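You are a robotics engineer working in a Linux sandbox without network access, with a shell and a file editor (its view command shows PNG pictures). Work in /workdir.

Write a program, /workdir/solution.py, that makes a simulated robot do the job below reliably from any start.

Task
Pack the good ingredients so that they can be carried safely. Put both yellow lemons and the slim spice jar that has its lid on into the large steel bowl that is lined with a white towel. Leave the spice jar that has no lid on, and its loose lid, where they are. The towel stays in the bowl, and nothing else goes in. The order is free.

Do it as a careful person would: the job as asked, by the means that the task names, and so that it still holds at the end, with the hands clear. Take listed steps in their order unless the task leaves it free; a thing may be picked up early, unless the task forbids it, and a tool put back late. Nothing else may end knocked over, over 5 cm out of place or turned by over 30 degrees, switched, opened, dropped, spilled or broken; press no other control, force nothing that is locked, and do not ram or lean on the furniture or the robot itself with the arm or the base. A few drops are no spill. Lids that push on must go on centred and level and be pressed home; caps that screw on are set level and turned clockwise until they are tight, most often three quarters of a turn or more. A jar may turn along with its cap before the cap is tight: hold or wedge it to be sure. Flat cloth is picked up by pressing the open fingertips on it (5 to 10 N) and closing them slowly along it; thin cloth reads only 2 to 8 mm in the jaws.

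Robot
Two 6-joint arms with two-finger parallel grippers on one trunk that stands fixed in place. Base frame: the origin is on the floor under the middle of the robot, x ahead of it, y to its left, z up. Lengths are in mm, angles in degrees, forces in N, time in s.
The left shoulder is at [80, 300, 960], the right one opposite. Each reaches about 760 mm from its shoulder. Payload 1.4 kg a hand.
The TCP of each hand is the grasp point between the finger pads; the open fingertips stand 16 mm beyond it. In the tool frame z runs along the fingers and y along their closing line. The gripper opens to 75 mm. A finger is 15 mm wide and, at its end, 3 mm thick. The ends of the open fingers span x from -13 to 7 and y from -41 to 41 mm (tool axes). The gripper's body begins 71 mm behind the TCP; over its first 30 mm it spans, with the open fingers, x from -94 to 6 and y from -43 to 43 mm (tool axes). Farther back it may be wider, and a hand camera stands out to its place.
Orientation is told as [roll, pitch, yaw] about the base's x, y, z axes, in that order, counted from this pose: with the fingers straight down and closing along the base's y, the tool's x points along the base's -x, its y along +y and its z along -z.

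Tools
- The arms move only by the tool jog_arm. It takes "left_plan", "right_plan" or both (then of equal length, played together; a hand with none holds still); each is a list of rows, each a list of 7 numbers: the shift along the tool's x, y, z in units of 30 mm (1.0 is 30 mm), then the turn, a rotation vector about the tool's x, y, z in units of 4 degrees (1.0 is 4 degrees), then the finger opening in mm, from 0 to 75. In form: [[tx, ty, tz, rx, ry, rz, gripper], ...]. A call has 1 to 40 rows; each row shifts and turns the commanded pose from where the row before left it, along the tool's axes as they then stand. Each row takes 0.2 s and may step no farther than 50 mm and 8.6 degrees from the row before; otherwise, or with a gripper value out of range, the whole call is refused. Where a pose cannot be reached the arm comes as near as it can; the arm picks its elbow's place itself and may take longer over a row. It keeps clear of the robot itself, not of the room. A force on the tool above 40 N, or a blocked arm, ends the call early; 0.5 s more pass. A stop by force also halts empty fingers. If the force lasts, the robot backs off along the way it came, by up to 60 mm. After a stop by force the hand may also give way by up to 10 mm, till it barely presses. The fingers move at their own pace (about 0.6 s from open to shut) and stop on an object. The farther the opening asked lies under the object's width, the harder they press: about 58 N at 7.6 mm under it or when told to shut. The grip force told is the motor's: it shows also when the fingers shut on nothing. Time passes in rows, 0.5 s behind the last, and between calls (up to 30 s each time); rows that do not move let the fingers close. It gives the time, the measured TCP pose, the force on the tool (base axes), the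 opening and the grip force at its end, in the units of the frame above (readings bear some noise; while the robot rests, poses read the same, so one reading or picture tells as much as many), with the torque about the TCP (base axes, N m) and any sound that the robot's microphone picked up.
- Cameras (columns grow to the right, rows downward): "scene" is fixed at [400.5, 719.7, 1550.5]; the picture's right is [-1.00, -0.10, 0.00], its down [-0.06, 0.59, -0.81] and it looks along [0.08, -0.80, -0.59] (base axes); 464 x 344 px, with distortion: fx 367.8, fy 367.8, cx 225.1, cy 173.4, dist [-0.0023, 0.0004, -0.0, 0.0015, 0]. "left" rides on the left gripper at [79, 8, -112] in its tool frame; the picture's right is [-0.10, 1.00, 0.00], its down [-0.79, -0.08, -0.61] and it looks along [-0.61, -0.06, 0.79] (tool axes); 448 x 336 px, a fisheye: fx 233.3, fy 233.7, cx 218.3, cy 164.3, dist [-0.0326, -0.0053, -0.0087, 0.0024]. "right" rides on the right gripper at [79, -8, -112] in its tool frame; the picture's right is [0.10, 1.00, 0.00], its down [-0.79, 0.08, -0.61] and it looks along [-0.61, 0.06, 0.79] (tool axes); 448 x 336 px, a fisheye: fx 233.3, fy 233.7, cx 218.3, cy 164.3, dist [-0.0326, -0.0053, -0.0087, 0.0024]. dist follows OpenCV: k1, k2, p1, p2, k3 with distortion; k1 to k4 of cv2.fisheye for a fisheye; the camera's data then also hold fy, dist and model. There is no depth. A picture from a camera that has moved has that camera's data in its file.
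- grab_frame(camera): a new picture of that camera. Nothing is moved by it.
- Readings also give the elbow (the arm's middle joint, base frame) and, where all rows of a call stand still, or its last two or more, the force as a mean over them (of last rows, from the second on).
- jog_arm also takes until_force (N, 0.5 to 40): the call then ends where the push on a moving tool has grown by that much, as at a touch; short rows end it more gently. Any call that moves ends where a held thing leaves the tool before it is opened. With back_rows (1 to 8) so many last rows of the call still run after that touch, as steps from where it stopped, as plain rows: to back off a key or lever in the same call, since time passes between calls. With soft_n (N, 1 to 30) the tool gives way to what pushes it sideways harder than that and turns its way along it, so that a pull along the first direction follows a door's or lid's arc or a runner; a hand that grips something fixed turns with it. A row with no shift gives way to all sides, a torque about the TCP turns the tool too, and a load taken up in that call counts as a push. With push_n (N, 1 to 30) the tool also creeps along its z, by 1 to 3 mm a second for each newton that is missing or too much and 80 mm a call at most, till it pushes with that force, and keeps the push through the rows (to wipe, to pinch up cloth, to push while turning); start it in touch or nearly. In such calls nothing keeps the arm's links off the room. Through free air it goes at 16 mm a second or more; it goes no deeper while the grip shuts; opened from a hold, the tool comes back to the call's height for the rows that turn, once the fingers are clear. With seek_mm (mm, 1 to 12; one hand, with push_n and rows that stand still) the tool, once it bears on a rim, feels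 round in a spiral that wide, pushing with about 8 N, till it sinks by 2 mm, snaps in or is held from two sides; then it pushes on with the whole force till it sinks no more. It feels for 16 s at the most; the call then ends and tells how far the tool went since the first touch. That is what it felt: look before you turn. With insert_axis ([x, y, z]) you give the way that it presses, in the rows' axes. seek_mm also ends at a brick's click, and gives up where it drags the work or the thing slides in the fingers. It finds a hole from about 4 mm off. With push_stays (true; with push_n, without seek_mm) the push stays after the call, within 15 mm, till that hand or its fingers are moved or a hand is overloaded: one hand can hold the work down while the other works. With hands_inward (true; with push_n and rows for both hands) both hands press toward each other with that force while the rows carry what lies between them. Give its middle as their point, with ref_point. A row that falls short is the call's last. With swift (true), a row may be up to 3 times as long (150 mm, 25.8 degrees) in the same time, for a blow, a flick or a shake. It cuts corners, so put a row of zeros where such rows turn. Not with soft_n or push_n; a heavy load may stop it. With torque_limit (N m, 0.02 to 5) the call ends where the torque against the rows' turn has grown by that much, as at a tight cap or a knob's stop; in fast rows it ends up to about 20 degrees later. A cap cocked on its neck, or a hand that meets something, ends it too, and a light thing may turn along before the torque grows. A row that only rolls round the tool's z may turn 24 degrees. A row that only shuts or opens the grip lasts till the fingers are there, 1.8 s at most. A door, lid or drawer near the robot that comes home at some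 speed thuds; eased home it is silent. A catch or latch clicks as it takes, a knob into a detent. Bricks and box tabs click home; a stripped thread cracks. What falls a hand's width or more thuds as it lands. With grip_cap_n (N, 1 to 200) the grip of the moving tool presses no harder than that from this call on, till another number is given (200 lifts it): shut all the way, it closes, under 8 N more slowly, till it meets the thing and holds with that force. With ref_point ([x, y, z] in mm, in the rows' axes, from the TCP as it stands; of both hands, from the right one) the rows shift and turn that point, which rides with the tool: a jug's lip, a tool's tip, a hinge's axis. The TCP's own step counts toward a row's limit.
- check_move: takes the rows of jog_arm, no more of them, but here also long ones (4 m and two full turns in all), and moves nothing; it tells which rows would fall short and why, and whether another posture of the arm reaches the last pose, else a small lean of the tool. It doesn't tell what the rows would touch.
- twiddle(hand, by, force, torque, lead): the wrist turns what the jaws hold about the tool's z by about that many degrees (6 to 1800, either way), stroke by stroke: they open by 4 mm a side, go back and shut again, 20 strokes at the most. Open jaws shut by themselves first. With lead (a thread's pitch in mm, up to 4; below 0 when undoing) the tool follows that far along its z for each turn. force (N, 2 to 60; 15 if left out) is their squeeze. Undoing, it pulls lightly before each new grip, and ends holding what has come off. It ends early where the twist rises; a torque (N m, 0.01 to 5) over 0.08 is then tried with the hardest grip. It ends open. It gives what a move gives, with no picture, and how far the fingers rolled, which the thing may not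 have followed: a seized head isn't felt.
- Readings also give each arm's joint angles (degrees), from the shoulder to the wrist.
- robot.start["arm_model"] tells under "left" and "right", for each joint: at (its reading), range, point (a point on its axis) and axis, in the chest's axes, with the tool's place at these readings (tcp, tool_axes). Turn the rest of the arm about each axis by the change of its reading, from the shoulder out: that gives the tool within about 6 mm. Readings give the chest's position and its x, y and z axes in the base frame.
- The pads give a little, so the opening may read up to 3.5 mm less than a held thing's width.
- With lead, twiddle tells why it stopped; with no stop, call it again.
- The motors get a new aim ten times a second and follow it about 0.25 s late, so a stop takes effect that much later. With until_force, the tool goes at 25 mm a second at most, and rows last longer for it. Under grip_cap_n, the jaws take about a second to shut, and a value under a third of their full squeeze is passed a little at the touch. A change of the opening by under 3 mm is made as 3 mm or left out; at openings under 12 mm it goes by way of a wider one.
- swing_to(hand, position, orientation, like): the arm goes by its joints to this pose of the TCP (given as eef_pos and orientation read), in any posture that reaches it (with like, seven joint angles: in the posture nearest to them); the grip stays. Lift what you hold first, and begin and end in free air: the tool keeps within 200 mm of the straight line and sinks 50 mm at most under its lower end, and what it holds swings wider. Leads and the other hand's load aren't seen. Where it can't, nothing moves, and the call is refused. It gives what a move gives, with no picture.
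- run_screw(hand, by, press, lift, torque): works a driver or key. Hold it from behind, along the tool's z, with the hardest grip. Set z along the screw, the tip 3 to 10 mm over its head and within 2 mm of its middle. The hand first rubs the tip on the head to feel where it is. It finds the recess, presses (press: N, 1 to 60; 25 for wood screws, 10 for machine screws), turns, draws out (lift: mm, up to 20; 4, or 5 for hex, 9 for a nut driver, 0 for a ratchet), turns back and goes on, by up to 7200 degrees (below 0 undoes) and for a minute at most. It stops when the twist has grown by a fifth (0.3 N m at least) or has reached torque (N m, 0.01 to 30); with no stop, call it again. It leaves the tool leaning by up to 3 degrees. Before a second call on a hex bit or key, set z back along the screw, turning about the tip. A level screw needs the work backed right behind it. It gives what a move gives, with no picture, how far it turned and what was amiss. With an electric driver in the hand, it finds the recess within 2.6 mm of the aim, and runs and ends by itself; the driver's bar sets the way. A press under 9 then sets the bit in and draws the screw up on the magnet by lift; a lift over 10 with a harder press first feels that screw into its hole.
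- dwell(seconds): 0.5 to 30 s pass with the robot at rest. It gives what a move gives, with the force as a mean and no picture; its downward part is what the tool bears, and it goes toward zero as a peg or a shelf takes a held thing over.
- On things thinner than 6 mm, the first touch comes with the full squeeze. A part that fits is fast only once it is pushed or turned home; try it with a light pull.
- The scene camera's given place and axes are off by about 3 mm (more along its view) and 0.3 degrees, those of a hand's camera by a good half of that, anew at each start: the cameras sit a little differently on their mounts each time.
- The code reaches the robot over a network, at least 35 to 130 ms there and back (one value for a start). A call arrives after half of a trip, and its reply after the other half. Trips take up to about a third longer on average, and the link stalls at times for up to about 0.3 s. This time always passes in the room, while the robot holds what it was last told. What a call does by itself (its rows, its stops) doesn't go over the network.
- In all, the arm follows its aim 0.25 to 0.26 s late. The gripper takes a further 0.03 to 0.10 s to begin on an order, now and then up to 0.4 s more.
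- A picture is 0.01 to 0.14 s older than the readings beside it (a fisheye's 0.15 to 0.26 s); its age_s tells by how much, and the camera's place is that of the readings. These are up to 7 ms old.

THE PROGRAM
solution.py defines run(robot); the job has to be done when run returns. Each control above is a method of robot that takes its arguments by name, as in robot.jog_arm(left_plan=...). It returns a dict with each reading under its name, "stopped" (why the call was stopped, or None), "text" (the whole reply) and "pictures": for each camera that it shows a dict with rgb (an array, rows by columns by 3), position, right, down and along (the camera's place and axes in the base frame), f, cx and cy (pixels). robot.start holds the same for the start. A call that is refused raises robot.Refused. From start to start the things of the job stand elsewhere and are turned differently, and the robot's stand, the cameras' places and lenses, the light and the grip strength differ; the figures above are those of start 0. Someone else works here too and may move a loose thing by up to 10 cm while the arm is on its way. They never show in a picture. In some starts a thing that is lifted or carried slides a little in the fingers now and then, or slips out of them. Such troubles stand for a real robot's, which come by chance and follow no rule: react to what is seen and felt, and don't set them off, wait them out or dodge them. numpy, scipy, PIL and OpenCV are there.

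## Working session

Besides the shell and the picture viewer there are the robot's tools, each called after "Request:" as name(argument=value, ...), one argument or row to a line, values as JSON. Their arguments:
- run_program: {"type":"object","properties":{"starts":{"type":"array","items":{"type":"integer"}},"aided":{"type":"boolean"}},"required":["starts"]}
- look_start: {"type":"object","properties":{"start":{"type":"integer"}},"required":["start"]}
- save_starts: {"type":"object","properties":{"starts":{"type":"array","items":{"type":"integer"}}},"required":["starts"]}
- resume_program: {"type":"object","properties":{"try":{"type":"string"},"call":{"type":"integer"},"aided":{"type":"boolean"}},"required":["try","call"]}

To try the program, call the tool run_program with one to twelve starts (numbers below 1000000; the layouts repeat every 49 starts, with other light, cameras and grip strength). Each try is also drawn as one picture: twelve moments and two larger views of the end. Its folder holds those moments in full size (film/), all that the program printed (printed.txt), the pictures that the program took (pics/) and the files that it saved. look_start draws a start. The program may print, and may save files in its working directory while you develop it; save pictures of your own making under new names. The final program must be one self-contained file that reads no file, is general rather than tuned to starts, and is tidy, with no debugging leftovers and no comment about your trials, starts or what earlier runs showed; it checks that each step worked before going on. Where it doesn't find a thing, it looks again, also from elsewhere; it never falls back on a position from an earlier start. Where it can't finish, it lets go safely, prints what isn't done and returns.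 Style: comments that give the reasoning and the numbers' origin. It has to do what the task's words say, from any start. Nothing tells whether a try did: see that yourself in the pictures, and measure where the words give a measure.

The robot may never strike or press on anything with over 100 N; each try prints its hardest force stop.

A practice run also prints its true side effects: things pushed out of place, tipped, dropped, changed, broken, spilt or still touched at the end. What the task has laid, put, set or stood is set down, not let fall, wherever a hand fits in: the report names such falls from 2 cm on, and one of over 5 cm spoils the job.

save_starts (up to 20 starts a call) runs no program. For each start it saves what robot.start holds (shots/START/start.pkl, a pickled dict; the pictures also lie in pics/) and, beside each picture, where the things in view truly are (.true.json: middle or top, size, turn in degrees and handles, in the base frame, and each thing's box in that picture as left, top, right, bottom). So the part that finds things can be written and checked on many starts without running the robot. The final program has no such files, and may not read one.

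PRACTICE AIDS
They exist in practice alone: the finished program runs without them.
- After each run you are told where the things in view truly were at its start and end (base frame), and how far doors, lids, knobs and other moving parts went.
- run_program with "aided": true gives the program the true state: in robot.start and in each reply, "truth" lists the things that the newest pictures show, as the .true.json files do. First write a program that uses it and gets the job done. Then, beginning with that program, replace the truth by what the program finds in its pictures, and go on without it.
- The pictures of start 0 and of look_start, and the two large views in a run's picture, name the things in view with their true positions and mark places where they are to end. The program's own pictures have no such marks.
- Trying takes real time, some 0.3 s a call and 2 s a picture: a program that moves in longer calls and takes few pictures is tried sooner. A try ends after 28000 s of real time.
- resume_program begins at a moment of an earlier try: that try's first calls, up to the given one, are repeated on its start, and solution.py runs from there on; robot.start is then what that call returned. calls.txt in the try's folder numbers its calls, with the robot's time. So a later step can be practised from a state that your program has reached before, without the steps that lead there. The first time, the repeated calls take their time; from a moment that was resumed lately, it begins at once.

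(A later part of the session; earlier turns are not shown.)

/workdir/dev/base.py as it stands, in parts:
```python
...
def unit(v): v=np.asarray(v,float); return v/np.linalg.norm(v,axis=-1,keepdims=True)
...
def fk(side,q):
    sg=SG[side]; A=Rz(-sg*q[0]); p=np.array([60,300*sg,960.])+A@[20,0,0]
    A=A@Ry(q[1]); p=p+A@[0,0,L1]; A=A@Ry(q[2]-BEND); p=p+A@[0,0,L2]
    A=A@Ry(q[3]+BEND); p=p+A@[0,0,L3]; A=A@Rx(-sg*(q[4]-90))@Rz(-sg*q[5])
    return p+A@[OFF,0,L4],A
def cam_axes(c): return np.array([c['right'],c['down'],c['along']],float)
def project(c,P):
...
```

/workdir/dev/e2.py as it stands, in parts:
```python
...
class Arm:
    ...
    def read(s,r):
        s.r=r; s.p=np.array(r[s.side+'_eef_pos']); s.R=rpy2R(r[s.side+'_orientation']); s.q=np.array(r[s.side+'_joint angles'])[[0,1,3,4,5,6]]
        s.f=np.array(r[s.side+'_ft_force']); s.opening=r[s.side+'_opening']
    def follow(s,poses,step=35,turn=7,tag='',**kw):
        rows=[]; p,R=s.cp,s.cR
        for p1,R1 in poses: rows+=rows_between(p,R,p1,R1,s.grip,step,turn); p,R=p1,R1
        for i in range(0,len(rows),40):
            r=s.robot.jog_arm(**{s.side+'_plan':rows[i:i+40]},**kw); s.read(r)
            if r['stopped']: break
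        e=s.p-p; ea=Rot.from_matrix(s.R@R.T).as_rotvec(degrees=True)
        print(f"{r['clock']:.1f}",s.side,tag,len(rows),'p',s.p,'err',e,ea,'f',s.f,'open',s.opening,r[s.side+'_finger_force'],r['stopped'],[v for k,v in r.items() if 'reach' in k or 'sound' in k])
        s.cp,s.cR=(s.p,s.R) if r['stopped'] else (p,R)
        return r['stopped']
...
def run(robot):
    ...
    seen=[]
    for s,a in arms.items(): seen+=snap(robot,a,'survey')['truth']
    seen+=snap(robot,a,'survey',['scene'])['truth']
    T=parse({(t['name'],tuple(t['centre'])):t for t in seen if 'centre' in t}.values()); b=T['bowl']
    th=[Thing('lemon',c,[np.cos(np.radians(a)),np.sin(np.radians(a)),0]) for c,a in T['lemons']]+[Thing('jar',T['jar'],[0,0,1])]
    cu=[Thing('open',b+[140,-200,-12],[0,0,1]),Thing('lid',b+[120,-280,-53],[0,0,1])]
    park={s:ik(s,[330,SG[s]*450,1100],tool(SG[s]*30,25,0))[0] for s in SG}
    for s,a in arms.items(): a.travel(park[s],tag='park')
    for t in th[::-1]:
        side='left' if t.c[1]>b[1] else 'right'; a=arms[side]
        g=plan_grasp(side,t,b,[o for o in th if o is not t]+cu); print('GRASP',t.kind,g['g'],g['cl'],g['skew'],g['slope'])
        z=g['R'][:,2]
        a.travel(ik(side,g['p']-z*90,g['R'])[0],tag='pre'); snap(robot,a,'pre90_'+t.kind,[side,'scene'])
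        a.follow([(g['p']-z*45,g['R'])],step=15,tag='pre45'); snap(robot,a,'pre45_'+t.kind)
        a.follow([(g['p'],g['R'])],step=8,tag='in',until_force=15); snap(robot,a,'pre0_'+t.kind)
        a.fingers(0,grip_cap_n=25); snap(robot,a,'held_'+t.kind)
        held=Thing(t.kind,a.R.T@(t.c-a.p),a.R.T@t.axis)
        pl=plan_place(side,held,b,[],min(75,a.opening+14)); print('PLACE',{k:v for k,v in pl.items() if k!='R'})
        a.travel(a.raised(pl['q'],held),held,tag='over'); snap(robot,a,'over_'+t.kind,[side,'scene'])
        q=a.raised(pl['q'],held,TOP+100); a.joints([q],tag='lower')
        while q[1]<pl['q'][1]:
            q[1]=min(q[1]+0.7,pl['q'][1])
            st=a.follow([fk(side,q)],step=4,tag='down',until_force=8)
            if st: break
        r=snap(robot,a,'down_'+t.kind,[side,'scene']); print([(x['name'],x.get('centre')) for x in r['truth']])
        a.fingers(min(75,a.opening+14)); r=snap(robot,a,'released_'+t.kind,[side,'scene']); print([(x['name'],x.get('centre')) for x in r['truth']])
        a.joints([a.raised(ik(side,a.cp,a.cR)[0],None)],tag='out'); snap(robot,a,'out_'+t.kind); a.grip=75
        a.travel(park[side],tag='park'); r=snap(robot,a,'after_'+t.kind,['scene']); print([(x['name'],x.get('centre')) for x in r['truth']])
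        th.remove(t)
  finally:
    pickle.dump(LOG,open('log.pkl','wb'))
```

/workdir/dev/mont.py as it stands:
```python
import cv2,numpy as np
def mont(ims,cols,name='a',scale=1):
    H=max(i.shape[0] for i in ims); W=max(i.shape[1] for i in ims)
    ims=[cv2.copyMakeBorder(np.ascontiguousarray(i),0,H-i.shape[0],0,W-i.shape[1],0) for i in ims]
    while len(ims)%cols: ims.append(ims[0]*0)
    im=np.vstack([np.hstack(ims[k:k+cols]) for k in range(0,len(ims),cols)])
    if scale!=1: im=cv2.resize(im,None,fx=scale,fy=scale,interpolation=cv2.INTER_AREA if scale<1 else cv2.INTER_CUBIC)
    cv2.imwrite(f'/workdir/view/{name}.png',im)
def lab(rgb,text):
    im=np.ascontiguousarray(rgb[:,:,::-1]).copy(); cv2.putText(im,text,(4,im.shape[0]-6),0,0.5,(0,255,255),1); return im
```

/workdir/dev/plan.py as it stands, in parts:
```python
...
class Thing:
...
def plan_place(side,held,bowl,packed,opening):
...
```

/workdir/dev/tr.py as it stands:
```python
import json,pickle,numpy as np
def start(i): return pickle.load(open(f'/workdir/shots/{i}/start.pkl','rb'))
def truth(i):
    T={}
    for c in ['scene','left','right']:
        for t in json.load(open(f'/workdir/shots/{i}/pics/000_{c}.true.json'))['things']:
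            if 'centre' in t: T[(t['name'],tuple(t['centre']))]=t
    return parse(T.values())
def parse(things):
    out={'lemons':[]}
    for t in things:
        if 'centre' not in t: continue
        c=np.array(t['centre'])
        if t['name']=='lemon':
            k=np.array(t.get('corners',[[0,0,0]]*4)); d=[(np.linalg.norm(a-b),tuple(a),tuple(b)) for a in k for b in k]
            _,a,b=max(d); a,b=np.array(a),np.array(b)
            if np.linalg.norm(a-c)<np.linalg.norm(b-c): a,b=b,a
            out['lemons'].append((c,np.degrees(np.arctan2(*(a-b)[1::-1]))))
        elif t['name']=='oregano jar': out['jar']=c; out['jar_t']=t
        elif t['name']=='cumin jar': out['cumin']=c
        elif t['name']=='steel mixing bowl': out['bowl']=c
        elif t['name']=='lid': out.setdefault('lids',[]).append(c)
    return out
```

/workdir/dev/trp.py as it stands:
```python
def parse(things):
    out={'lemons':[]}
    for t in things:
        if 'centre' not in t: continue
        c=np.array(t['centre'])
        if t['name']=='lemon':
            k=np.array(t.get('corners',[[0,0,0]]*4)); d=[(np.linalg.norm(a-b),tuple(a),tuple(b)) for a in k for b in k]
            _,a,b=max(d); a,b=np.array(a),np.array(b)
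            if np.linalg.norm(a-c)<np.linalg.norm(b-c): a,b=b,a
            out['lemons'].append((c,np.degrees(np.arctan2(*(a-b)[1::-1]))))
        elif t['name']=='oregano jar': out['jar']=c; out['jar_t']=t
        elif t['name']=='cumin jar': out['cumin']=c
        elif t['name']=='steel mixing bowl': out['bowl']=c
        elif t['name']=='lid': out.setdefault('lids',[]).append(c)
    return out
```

View /workdir/view/a.png

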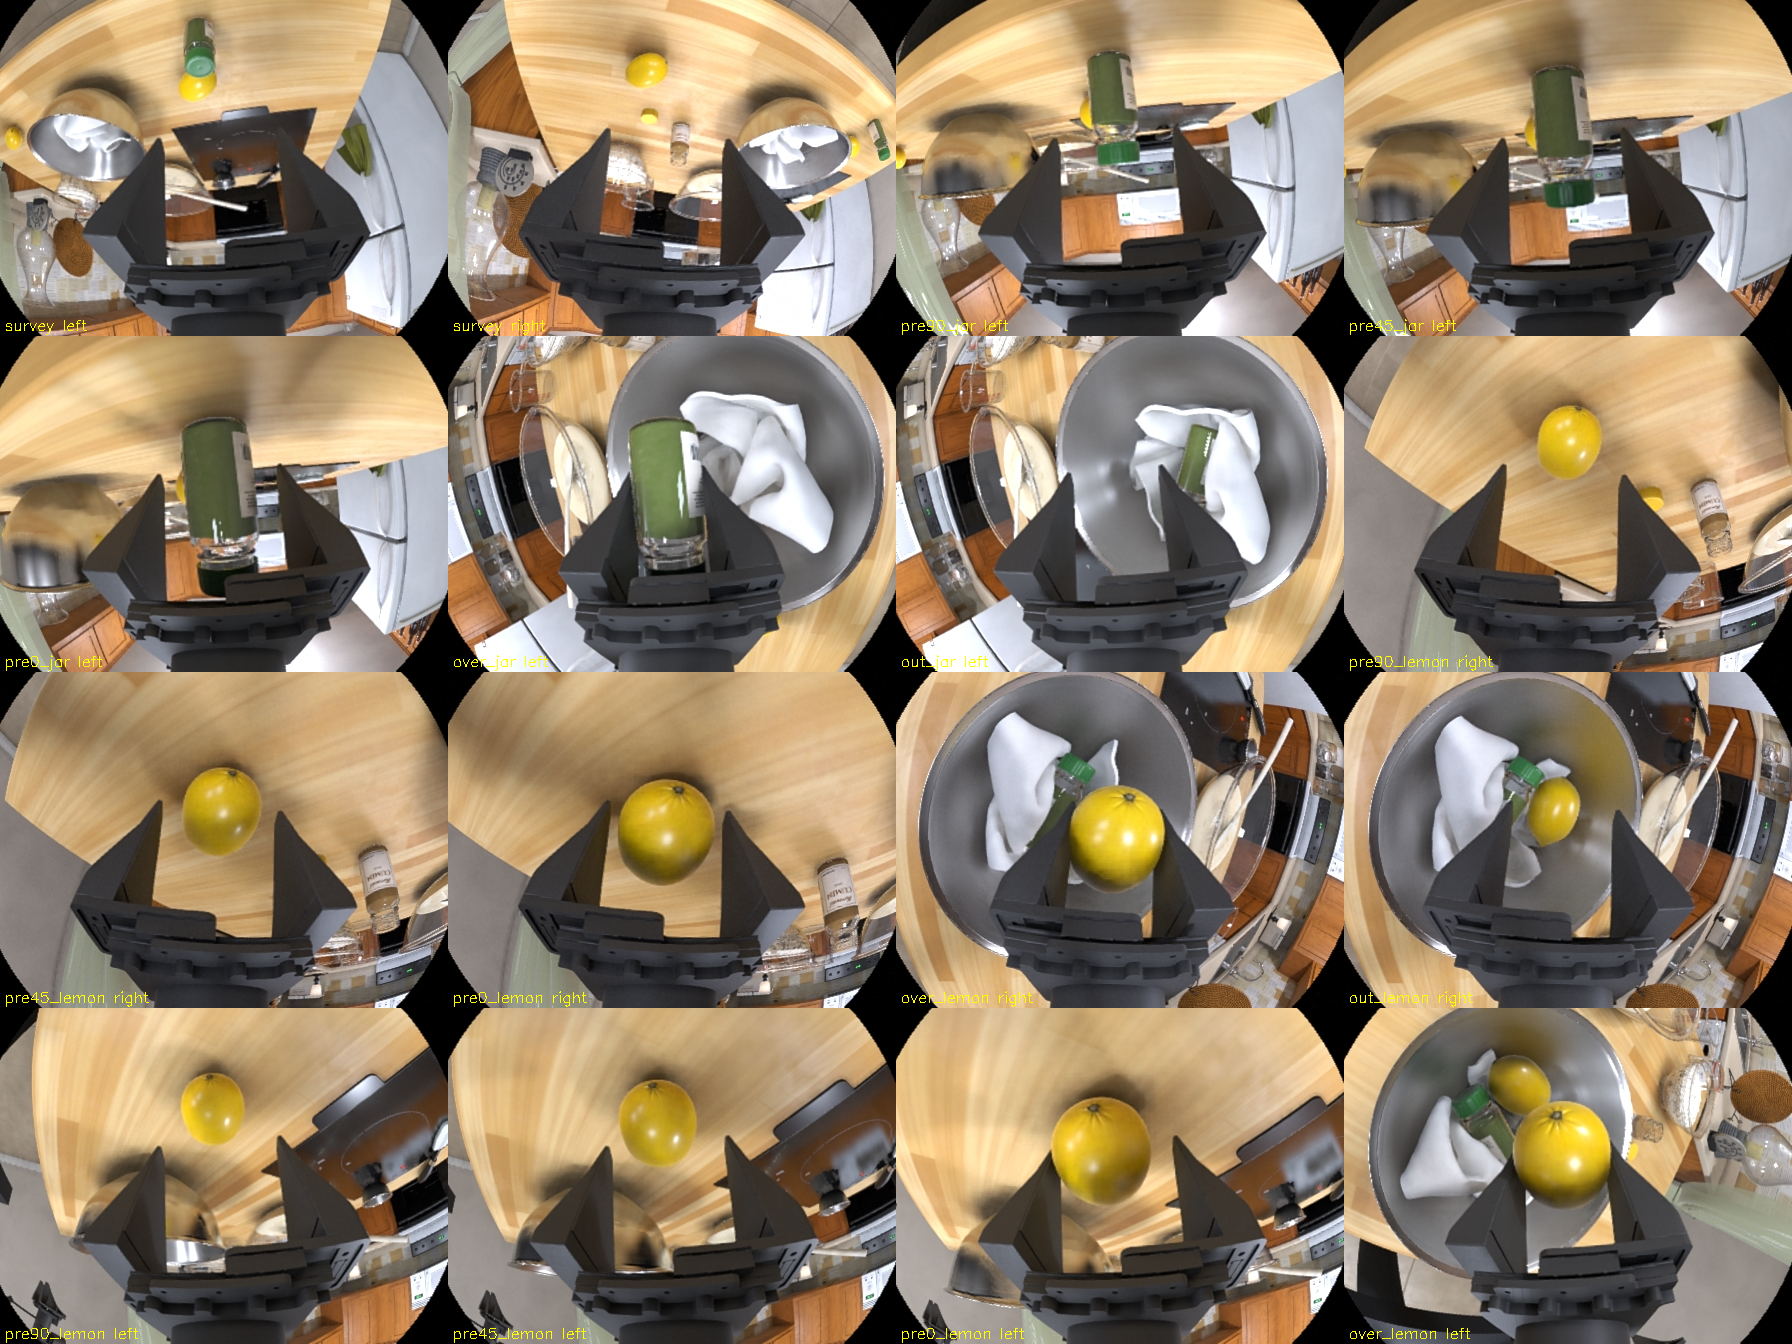

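```bash
cd /workdir/dev; cat > vis0.py <<'EOF'
def rays(c,uv):
    uv=np.asarray(uv,float); a=(uv[...,0]-c['cx'])/c['f']; b=(uv[...,1]-c['cy'])/c['fy']; k=c['dist']
    if c['model']=='fisheye':
        rd=np.hypot(a,b)+1e-9; t=rd.copy()
        for _ in range(6):
            t2=np.minimum(t*t,2.); t=rd/(1+t2*(k[0]+t2*(k[1]+t2*(k[2]+t2*k[3]))))
        v=np.stack([a/rd*np.sin(t),b/rd*np.sin(t),np.cos(t)],-1)
    else:
        x,y=a.copy(),b.copy()
        for _ in range(6):
            r2=x*x+y*y; g=1+r2*(k[0]+r2*(k[1]+r2*k[4]))
            x,y=(a-2*k[2]*x*y-k[3]*(r2+2*x*x))/g,(b-k[2]*(r2+2*y*y)-2*k[3]*x*y)/g
        v=unit(np.stack([x,y,1+0*x],-1))
    return v@cam_axes(c)
def chroma(rgb):
    l=np.log(cv2.GaussianBlur(rgb.astype(np.float32),(0,0),0.7)+12)
    return l[...,0]-l[...,1],l[...,1]-l[...,2],l[...,1]
def wood_ref(c):
    u,v,l=chroma(c['rgb']); h,w=u.shape
    x,y=np.meshgrid(np.arange(450,760,10.),np.arange(-450,451,10.))
    px=np.round(project(c,np.stack([x,y,875+0*x],-1))).astype(int).reshape(-1,2)
    px=px[(px>=0).all(1)&(px[:,0]<w)&(px[:,1]<h)]
    f=np.stack([a[px[:,1],px[:,0]] for a in (u,v,l)],-1)
    f=f[f[:,0]+f[:,1]>0.6*np.percentile(f[:,0]+f[:,1],80)]
    return np.median(f,0)
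EOF
cat > a3.py <<'EOF'
for f in ('base','geo','vis0'): exec(open(f+'.py').read())
import tr
from mont import *
np.set_printoptions(precision=2)
ims=[]
for i in range(40):
    c=tr.start(i)['pictures']['scene']; T=tr.truth(i); ref=wood_ref(c); F=np.stack(chroma(c['rgb']),-1)-ref
    def at(p):
        x,y=np.round(project(c,p)).astype(int); 
        return np.median(F[max(y-2,0):y+3,max(x-2,0):x+3].reshape(-1,3),0) if 0<=x<464 and 0<=y<344 else None
    if i%3==0: print(i,ref,'lemon',*[at(p) for p,a in T['lemons']],'lid',at(T['jar']+[0,0,47]),'towel',at(T['bowl']))
    if i in (0,9,14,18,24,12,34,19):
        ims.append(np.clip(np.stack([-F[...,0]*300,F[...,1]*160,F[...,0]*500],-1),0,255).astype(np.uint8))
L=pickle.load(open('../runs/005_start1/log.pkl','rb'))
ref=wood_ref(L[0]['pic']); print(ref)
for e in L:
    if e['cam']=='left' and e['tag'] in ('survey','pre45_jar','pre45_lemon','over_lemon'):
        F=np.stack(chroma(e['pic']['rgb']),-1)-ref
        ims.append(np.clip(np.stack([-F[...,0]*300,F[...,1]*160,F[...,0]*500],-1),0,255).astype(np.uint8))
mont(ims,4)
EOF
python3 a3.py
```

```text
0 [0.14 0.35 4.94] lemon [-0.02  0.68  0.2 ] [0.01 0.74 0.05] lid [-0.81  0.14 -0.18] towel [-0.2  -0.39  0.38]
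3 [0.18 0.37 5.03] lemon [-0.01  1.09  0.21] [-0.01  0.58  0.23] lid [-0.66 -0.01 -0.11] towel [-0.19 -0.38  0.34]
6 [0.17 0.39 5.13] lemon [-0.04  0.43  0.25] [-0.04  0.65  0.23] lid [-0.75  0.14 -0.21] towel [-0.19 -0.4   0.27]
9 [0.4  0.48 4.95] lemon [-0.01  0.63  0.21] [0.   0.87 0.02] lid [-0.6  -0.02 -0.11] towel [-0.19 -0.37  0.21]
12 [0.14 0.35 4.86] lemon [-0.01  0.98  0.32] [-0.15 -0.31  0.32] lid [-0.66  0.03 -0.08] towel [-0.2  -0.4   0.43]
15 [0.2  0.35 5.16] lemon [-0.    1.16  0.04] [-0.04  0.66  0.17] lid [-0.69  0.13 -0.24] towel [-0.19 -0.38  0.16]
18 [0.14 0.32 5.32] lemon [-0.1   0.53  0.22] [-0.1   0.7   0.23] lid [-0.76  0.19 -0.28] towel [-0.16 -0.33  0.25]
21 [0.19 0.4  5.11] lemon [-0.04  0.35 -0.05] [-0.02  1.1   0.16] lid [-0.69  0.16 -0.44] towel [-0.18 -0.37  0.08]
24 [0.17 0.37 5.01] lemon [-0.03  0.63  0.15] [-0.17 -0.37  0.16] lid [-0.64  0.07 -0.14] towel [-0.18 -0.37  0.3 ]
27 [0.15 0.32 5.19] lemon [-0.05  0.61  0.25] [-0.03  1.02  0.16] lid [-0.59  0.15 -0.7 ] towel [-0.18 -0.36  0.09]
30 [0.19 0.43 5.24] lemon [-0.05  0.64  0.13] [-0.05  0.68  0.15] lid [-0.81  0.22 -0.25] towel [-0.14 -0.29 -0.37]
33 [0.13 0.34 5.17] lemon [-0.03  0.88  0.2 ] [-0.06  0.52  0.26] lid [-0.79  0.18 -0.24] towel [-0.18 -0.36  0.11]
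36 [0.18 0.35 5.03] lemon [-0.01  0.73  0.15] [0.   0.95 0.11] lid [-0.77  0.19 -0.26] towel [-0.18 -0.36  0.23]
39 [0.2  0.39 5.  ] lemon [0.   0.87 0.16] [-0.01  0.43  0.11] lid [-0.72  0.08 -0.2 ] towel [-0.16 -0.33 -0.24]
[0.16 0.32 5.22]
```

View /workdir/view/a.png

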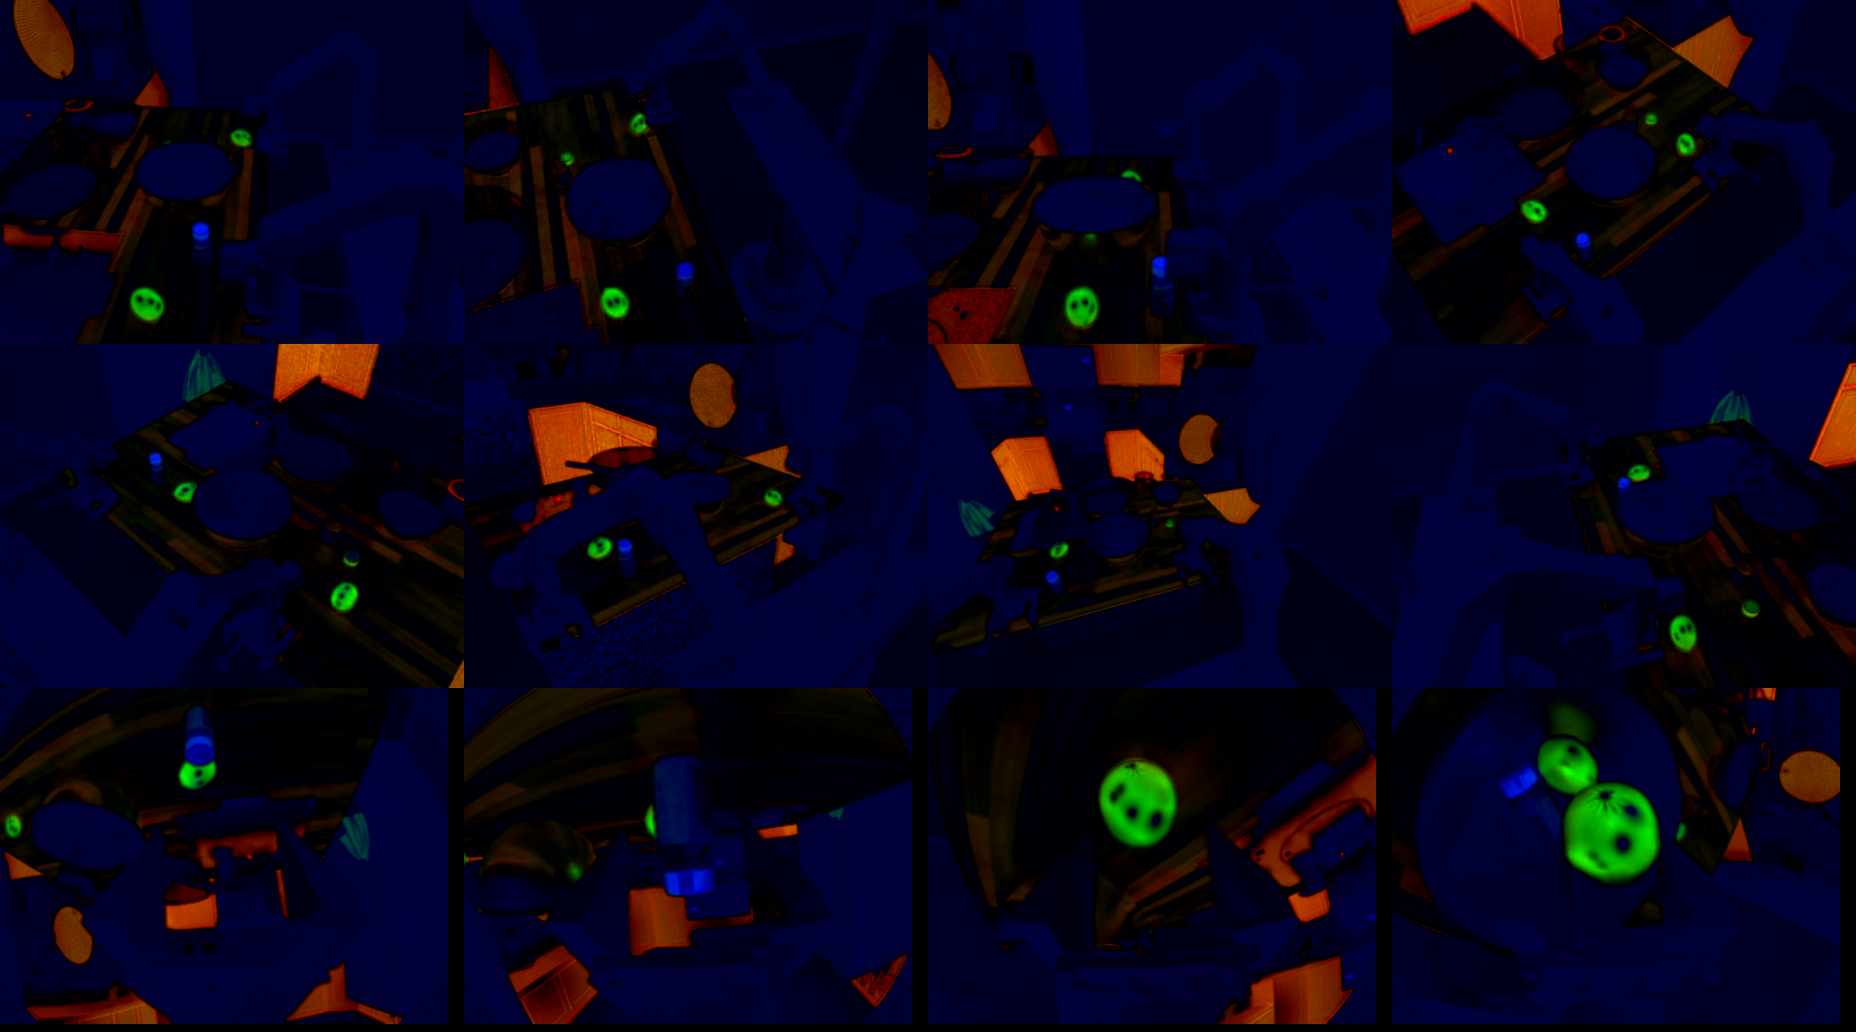

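```bash
cd /workdir/dev; python3 - <<'EOF'
s=open('e2.py').read()
s=s.replace("        print(f\"{r['clock']:.1f}\"","        if tag!='down': print(f\"{r['clock']:.1f}\"")
s=s.replace("""        pl=plan_place(side,held,b,[],""","""        pl=plan_place(side,held,b,packed,""")
s=s.replace("    for t in th[::-1]:","    packed=[]\n    for t in th[::-1]:")
s=s.replace("""            st=a.follow([fk(side,q)],step=4,tag='down',until_force=8)
""","""            st=a.follow([fk(side,q)],step=4,tag='down'); print('   dn',a.p,'lag',a.p-a.cp,a.q-q,'f',a.f)
""")
s=s.replace("step=8,tag='in',until_force=15","step=8,tag='in'")
s=s.replace("q[1]+0.7","q[1]+1.0")
s=s.replace("print([(x['name'],x.get('centre')) for x in r['truth']])","print([(x['name'][:5],x.get('centre')) for x in r['truth'] if 'centre' in x and np.hypot(*(np.array(x['centre'])-b)[:2])<130])")
s=s.replace("        th.remove(t)","""        th.remove(t); U=parse(r['truth']); packed=[Thing('lemon',c,[np.cos(np.radians(a)),np.sin(np.radians(a)),0]) for c,a in U['lemons'] if np.hypot(*(c-b)[:2])<120]
        lid=[c for c in U.get('lids',[]) if np.hypot(*(c-b)[:2])<120]
        if 'jar' in U: packed.append(Thing('jar',U['jar'],lid[0]-U['jar'] if lid else [1,0,0]))""")
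s=s.replace("print('PLACE',{k:v for k,v in pl.items() if k!='R'})","print('PLACE',pl['off'],pl['z'],pl['g'],round(pl['cl']),round(pl['ch']),round(pl['steep']))")
open('e2.py','w').write(s)
EOF
cat base.py geo.py plan.py trp.py e2.py > ../solution.py
```

```text
(no output)
```

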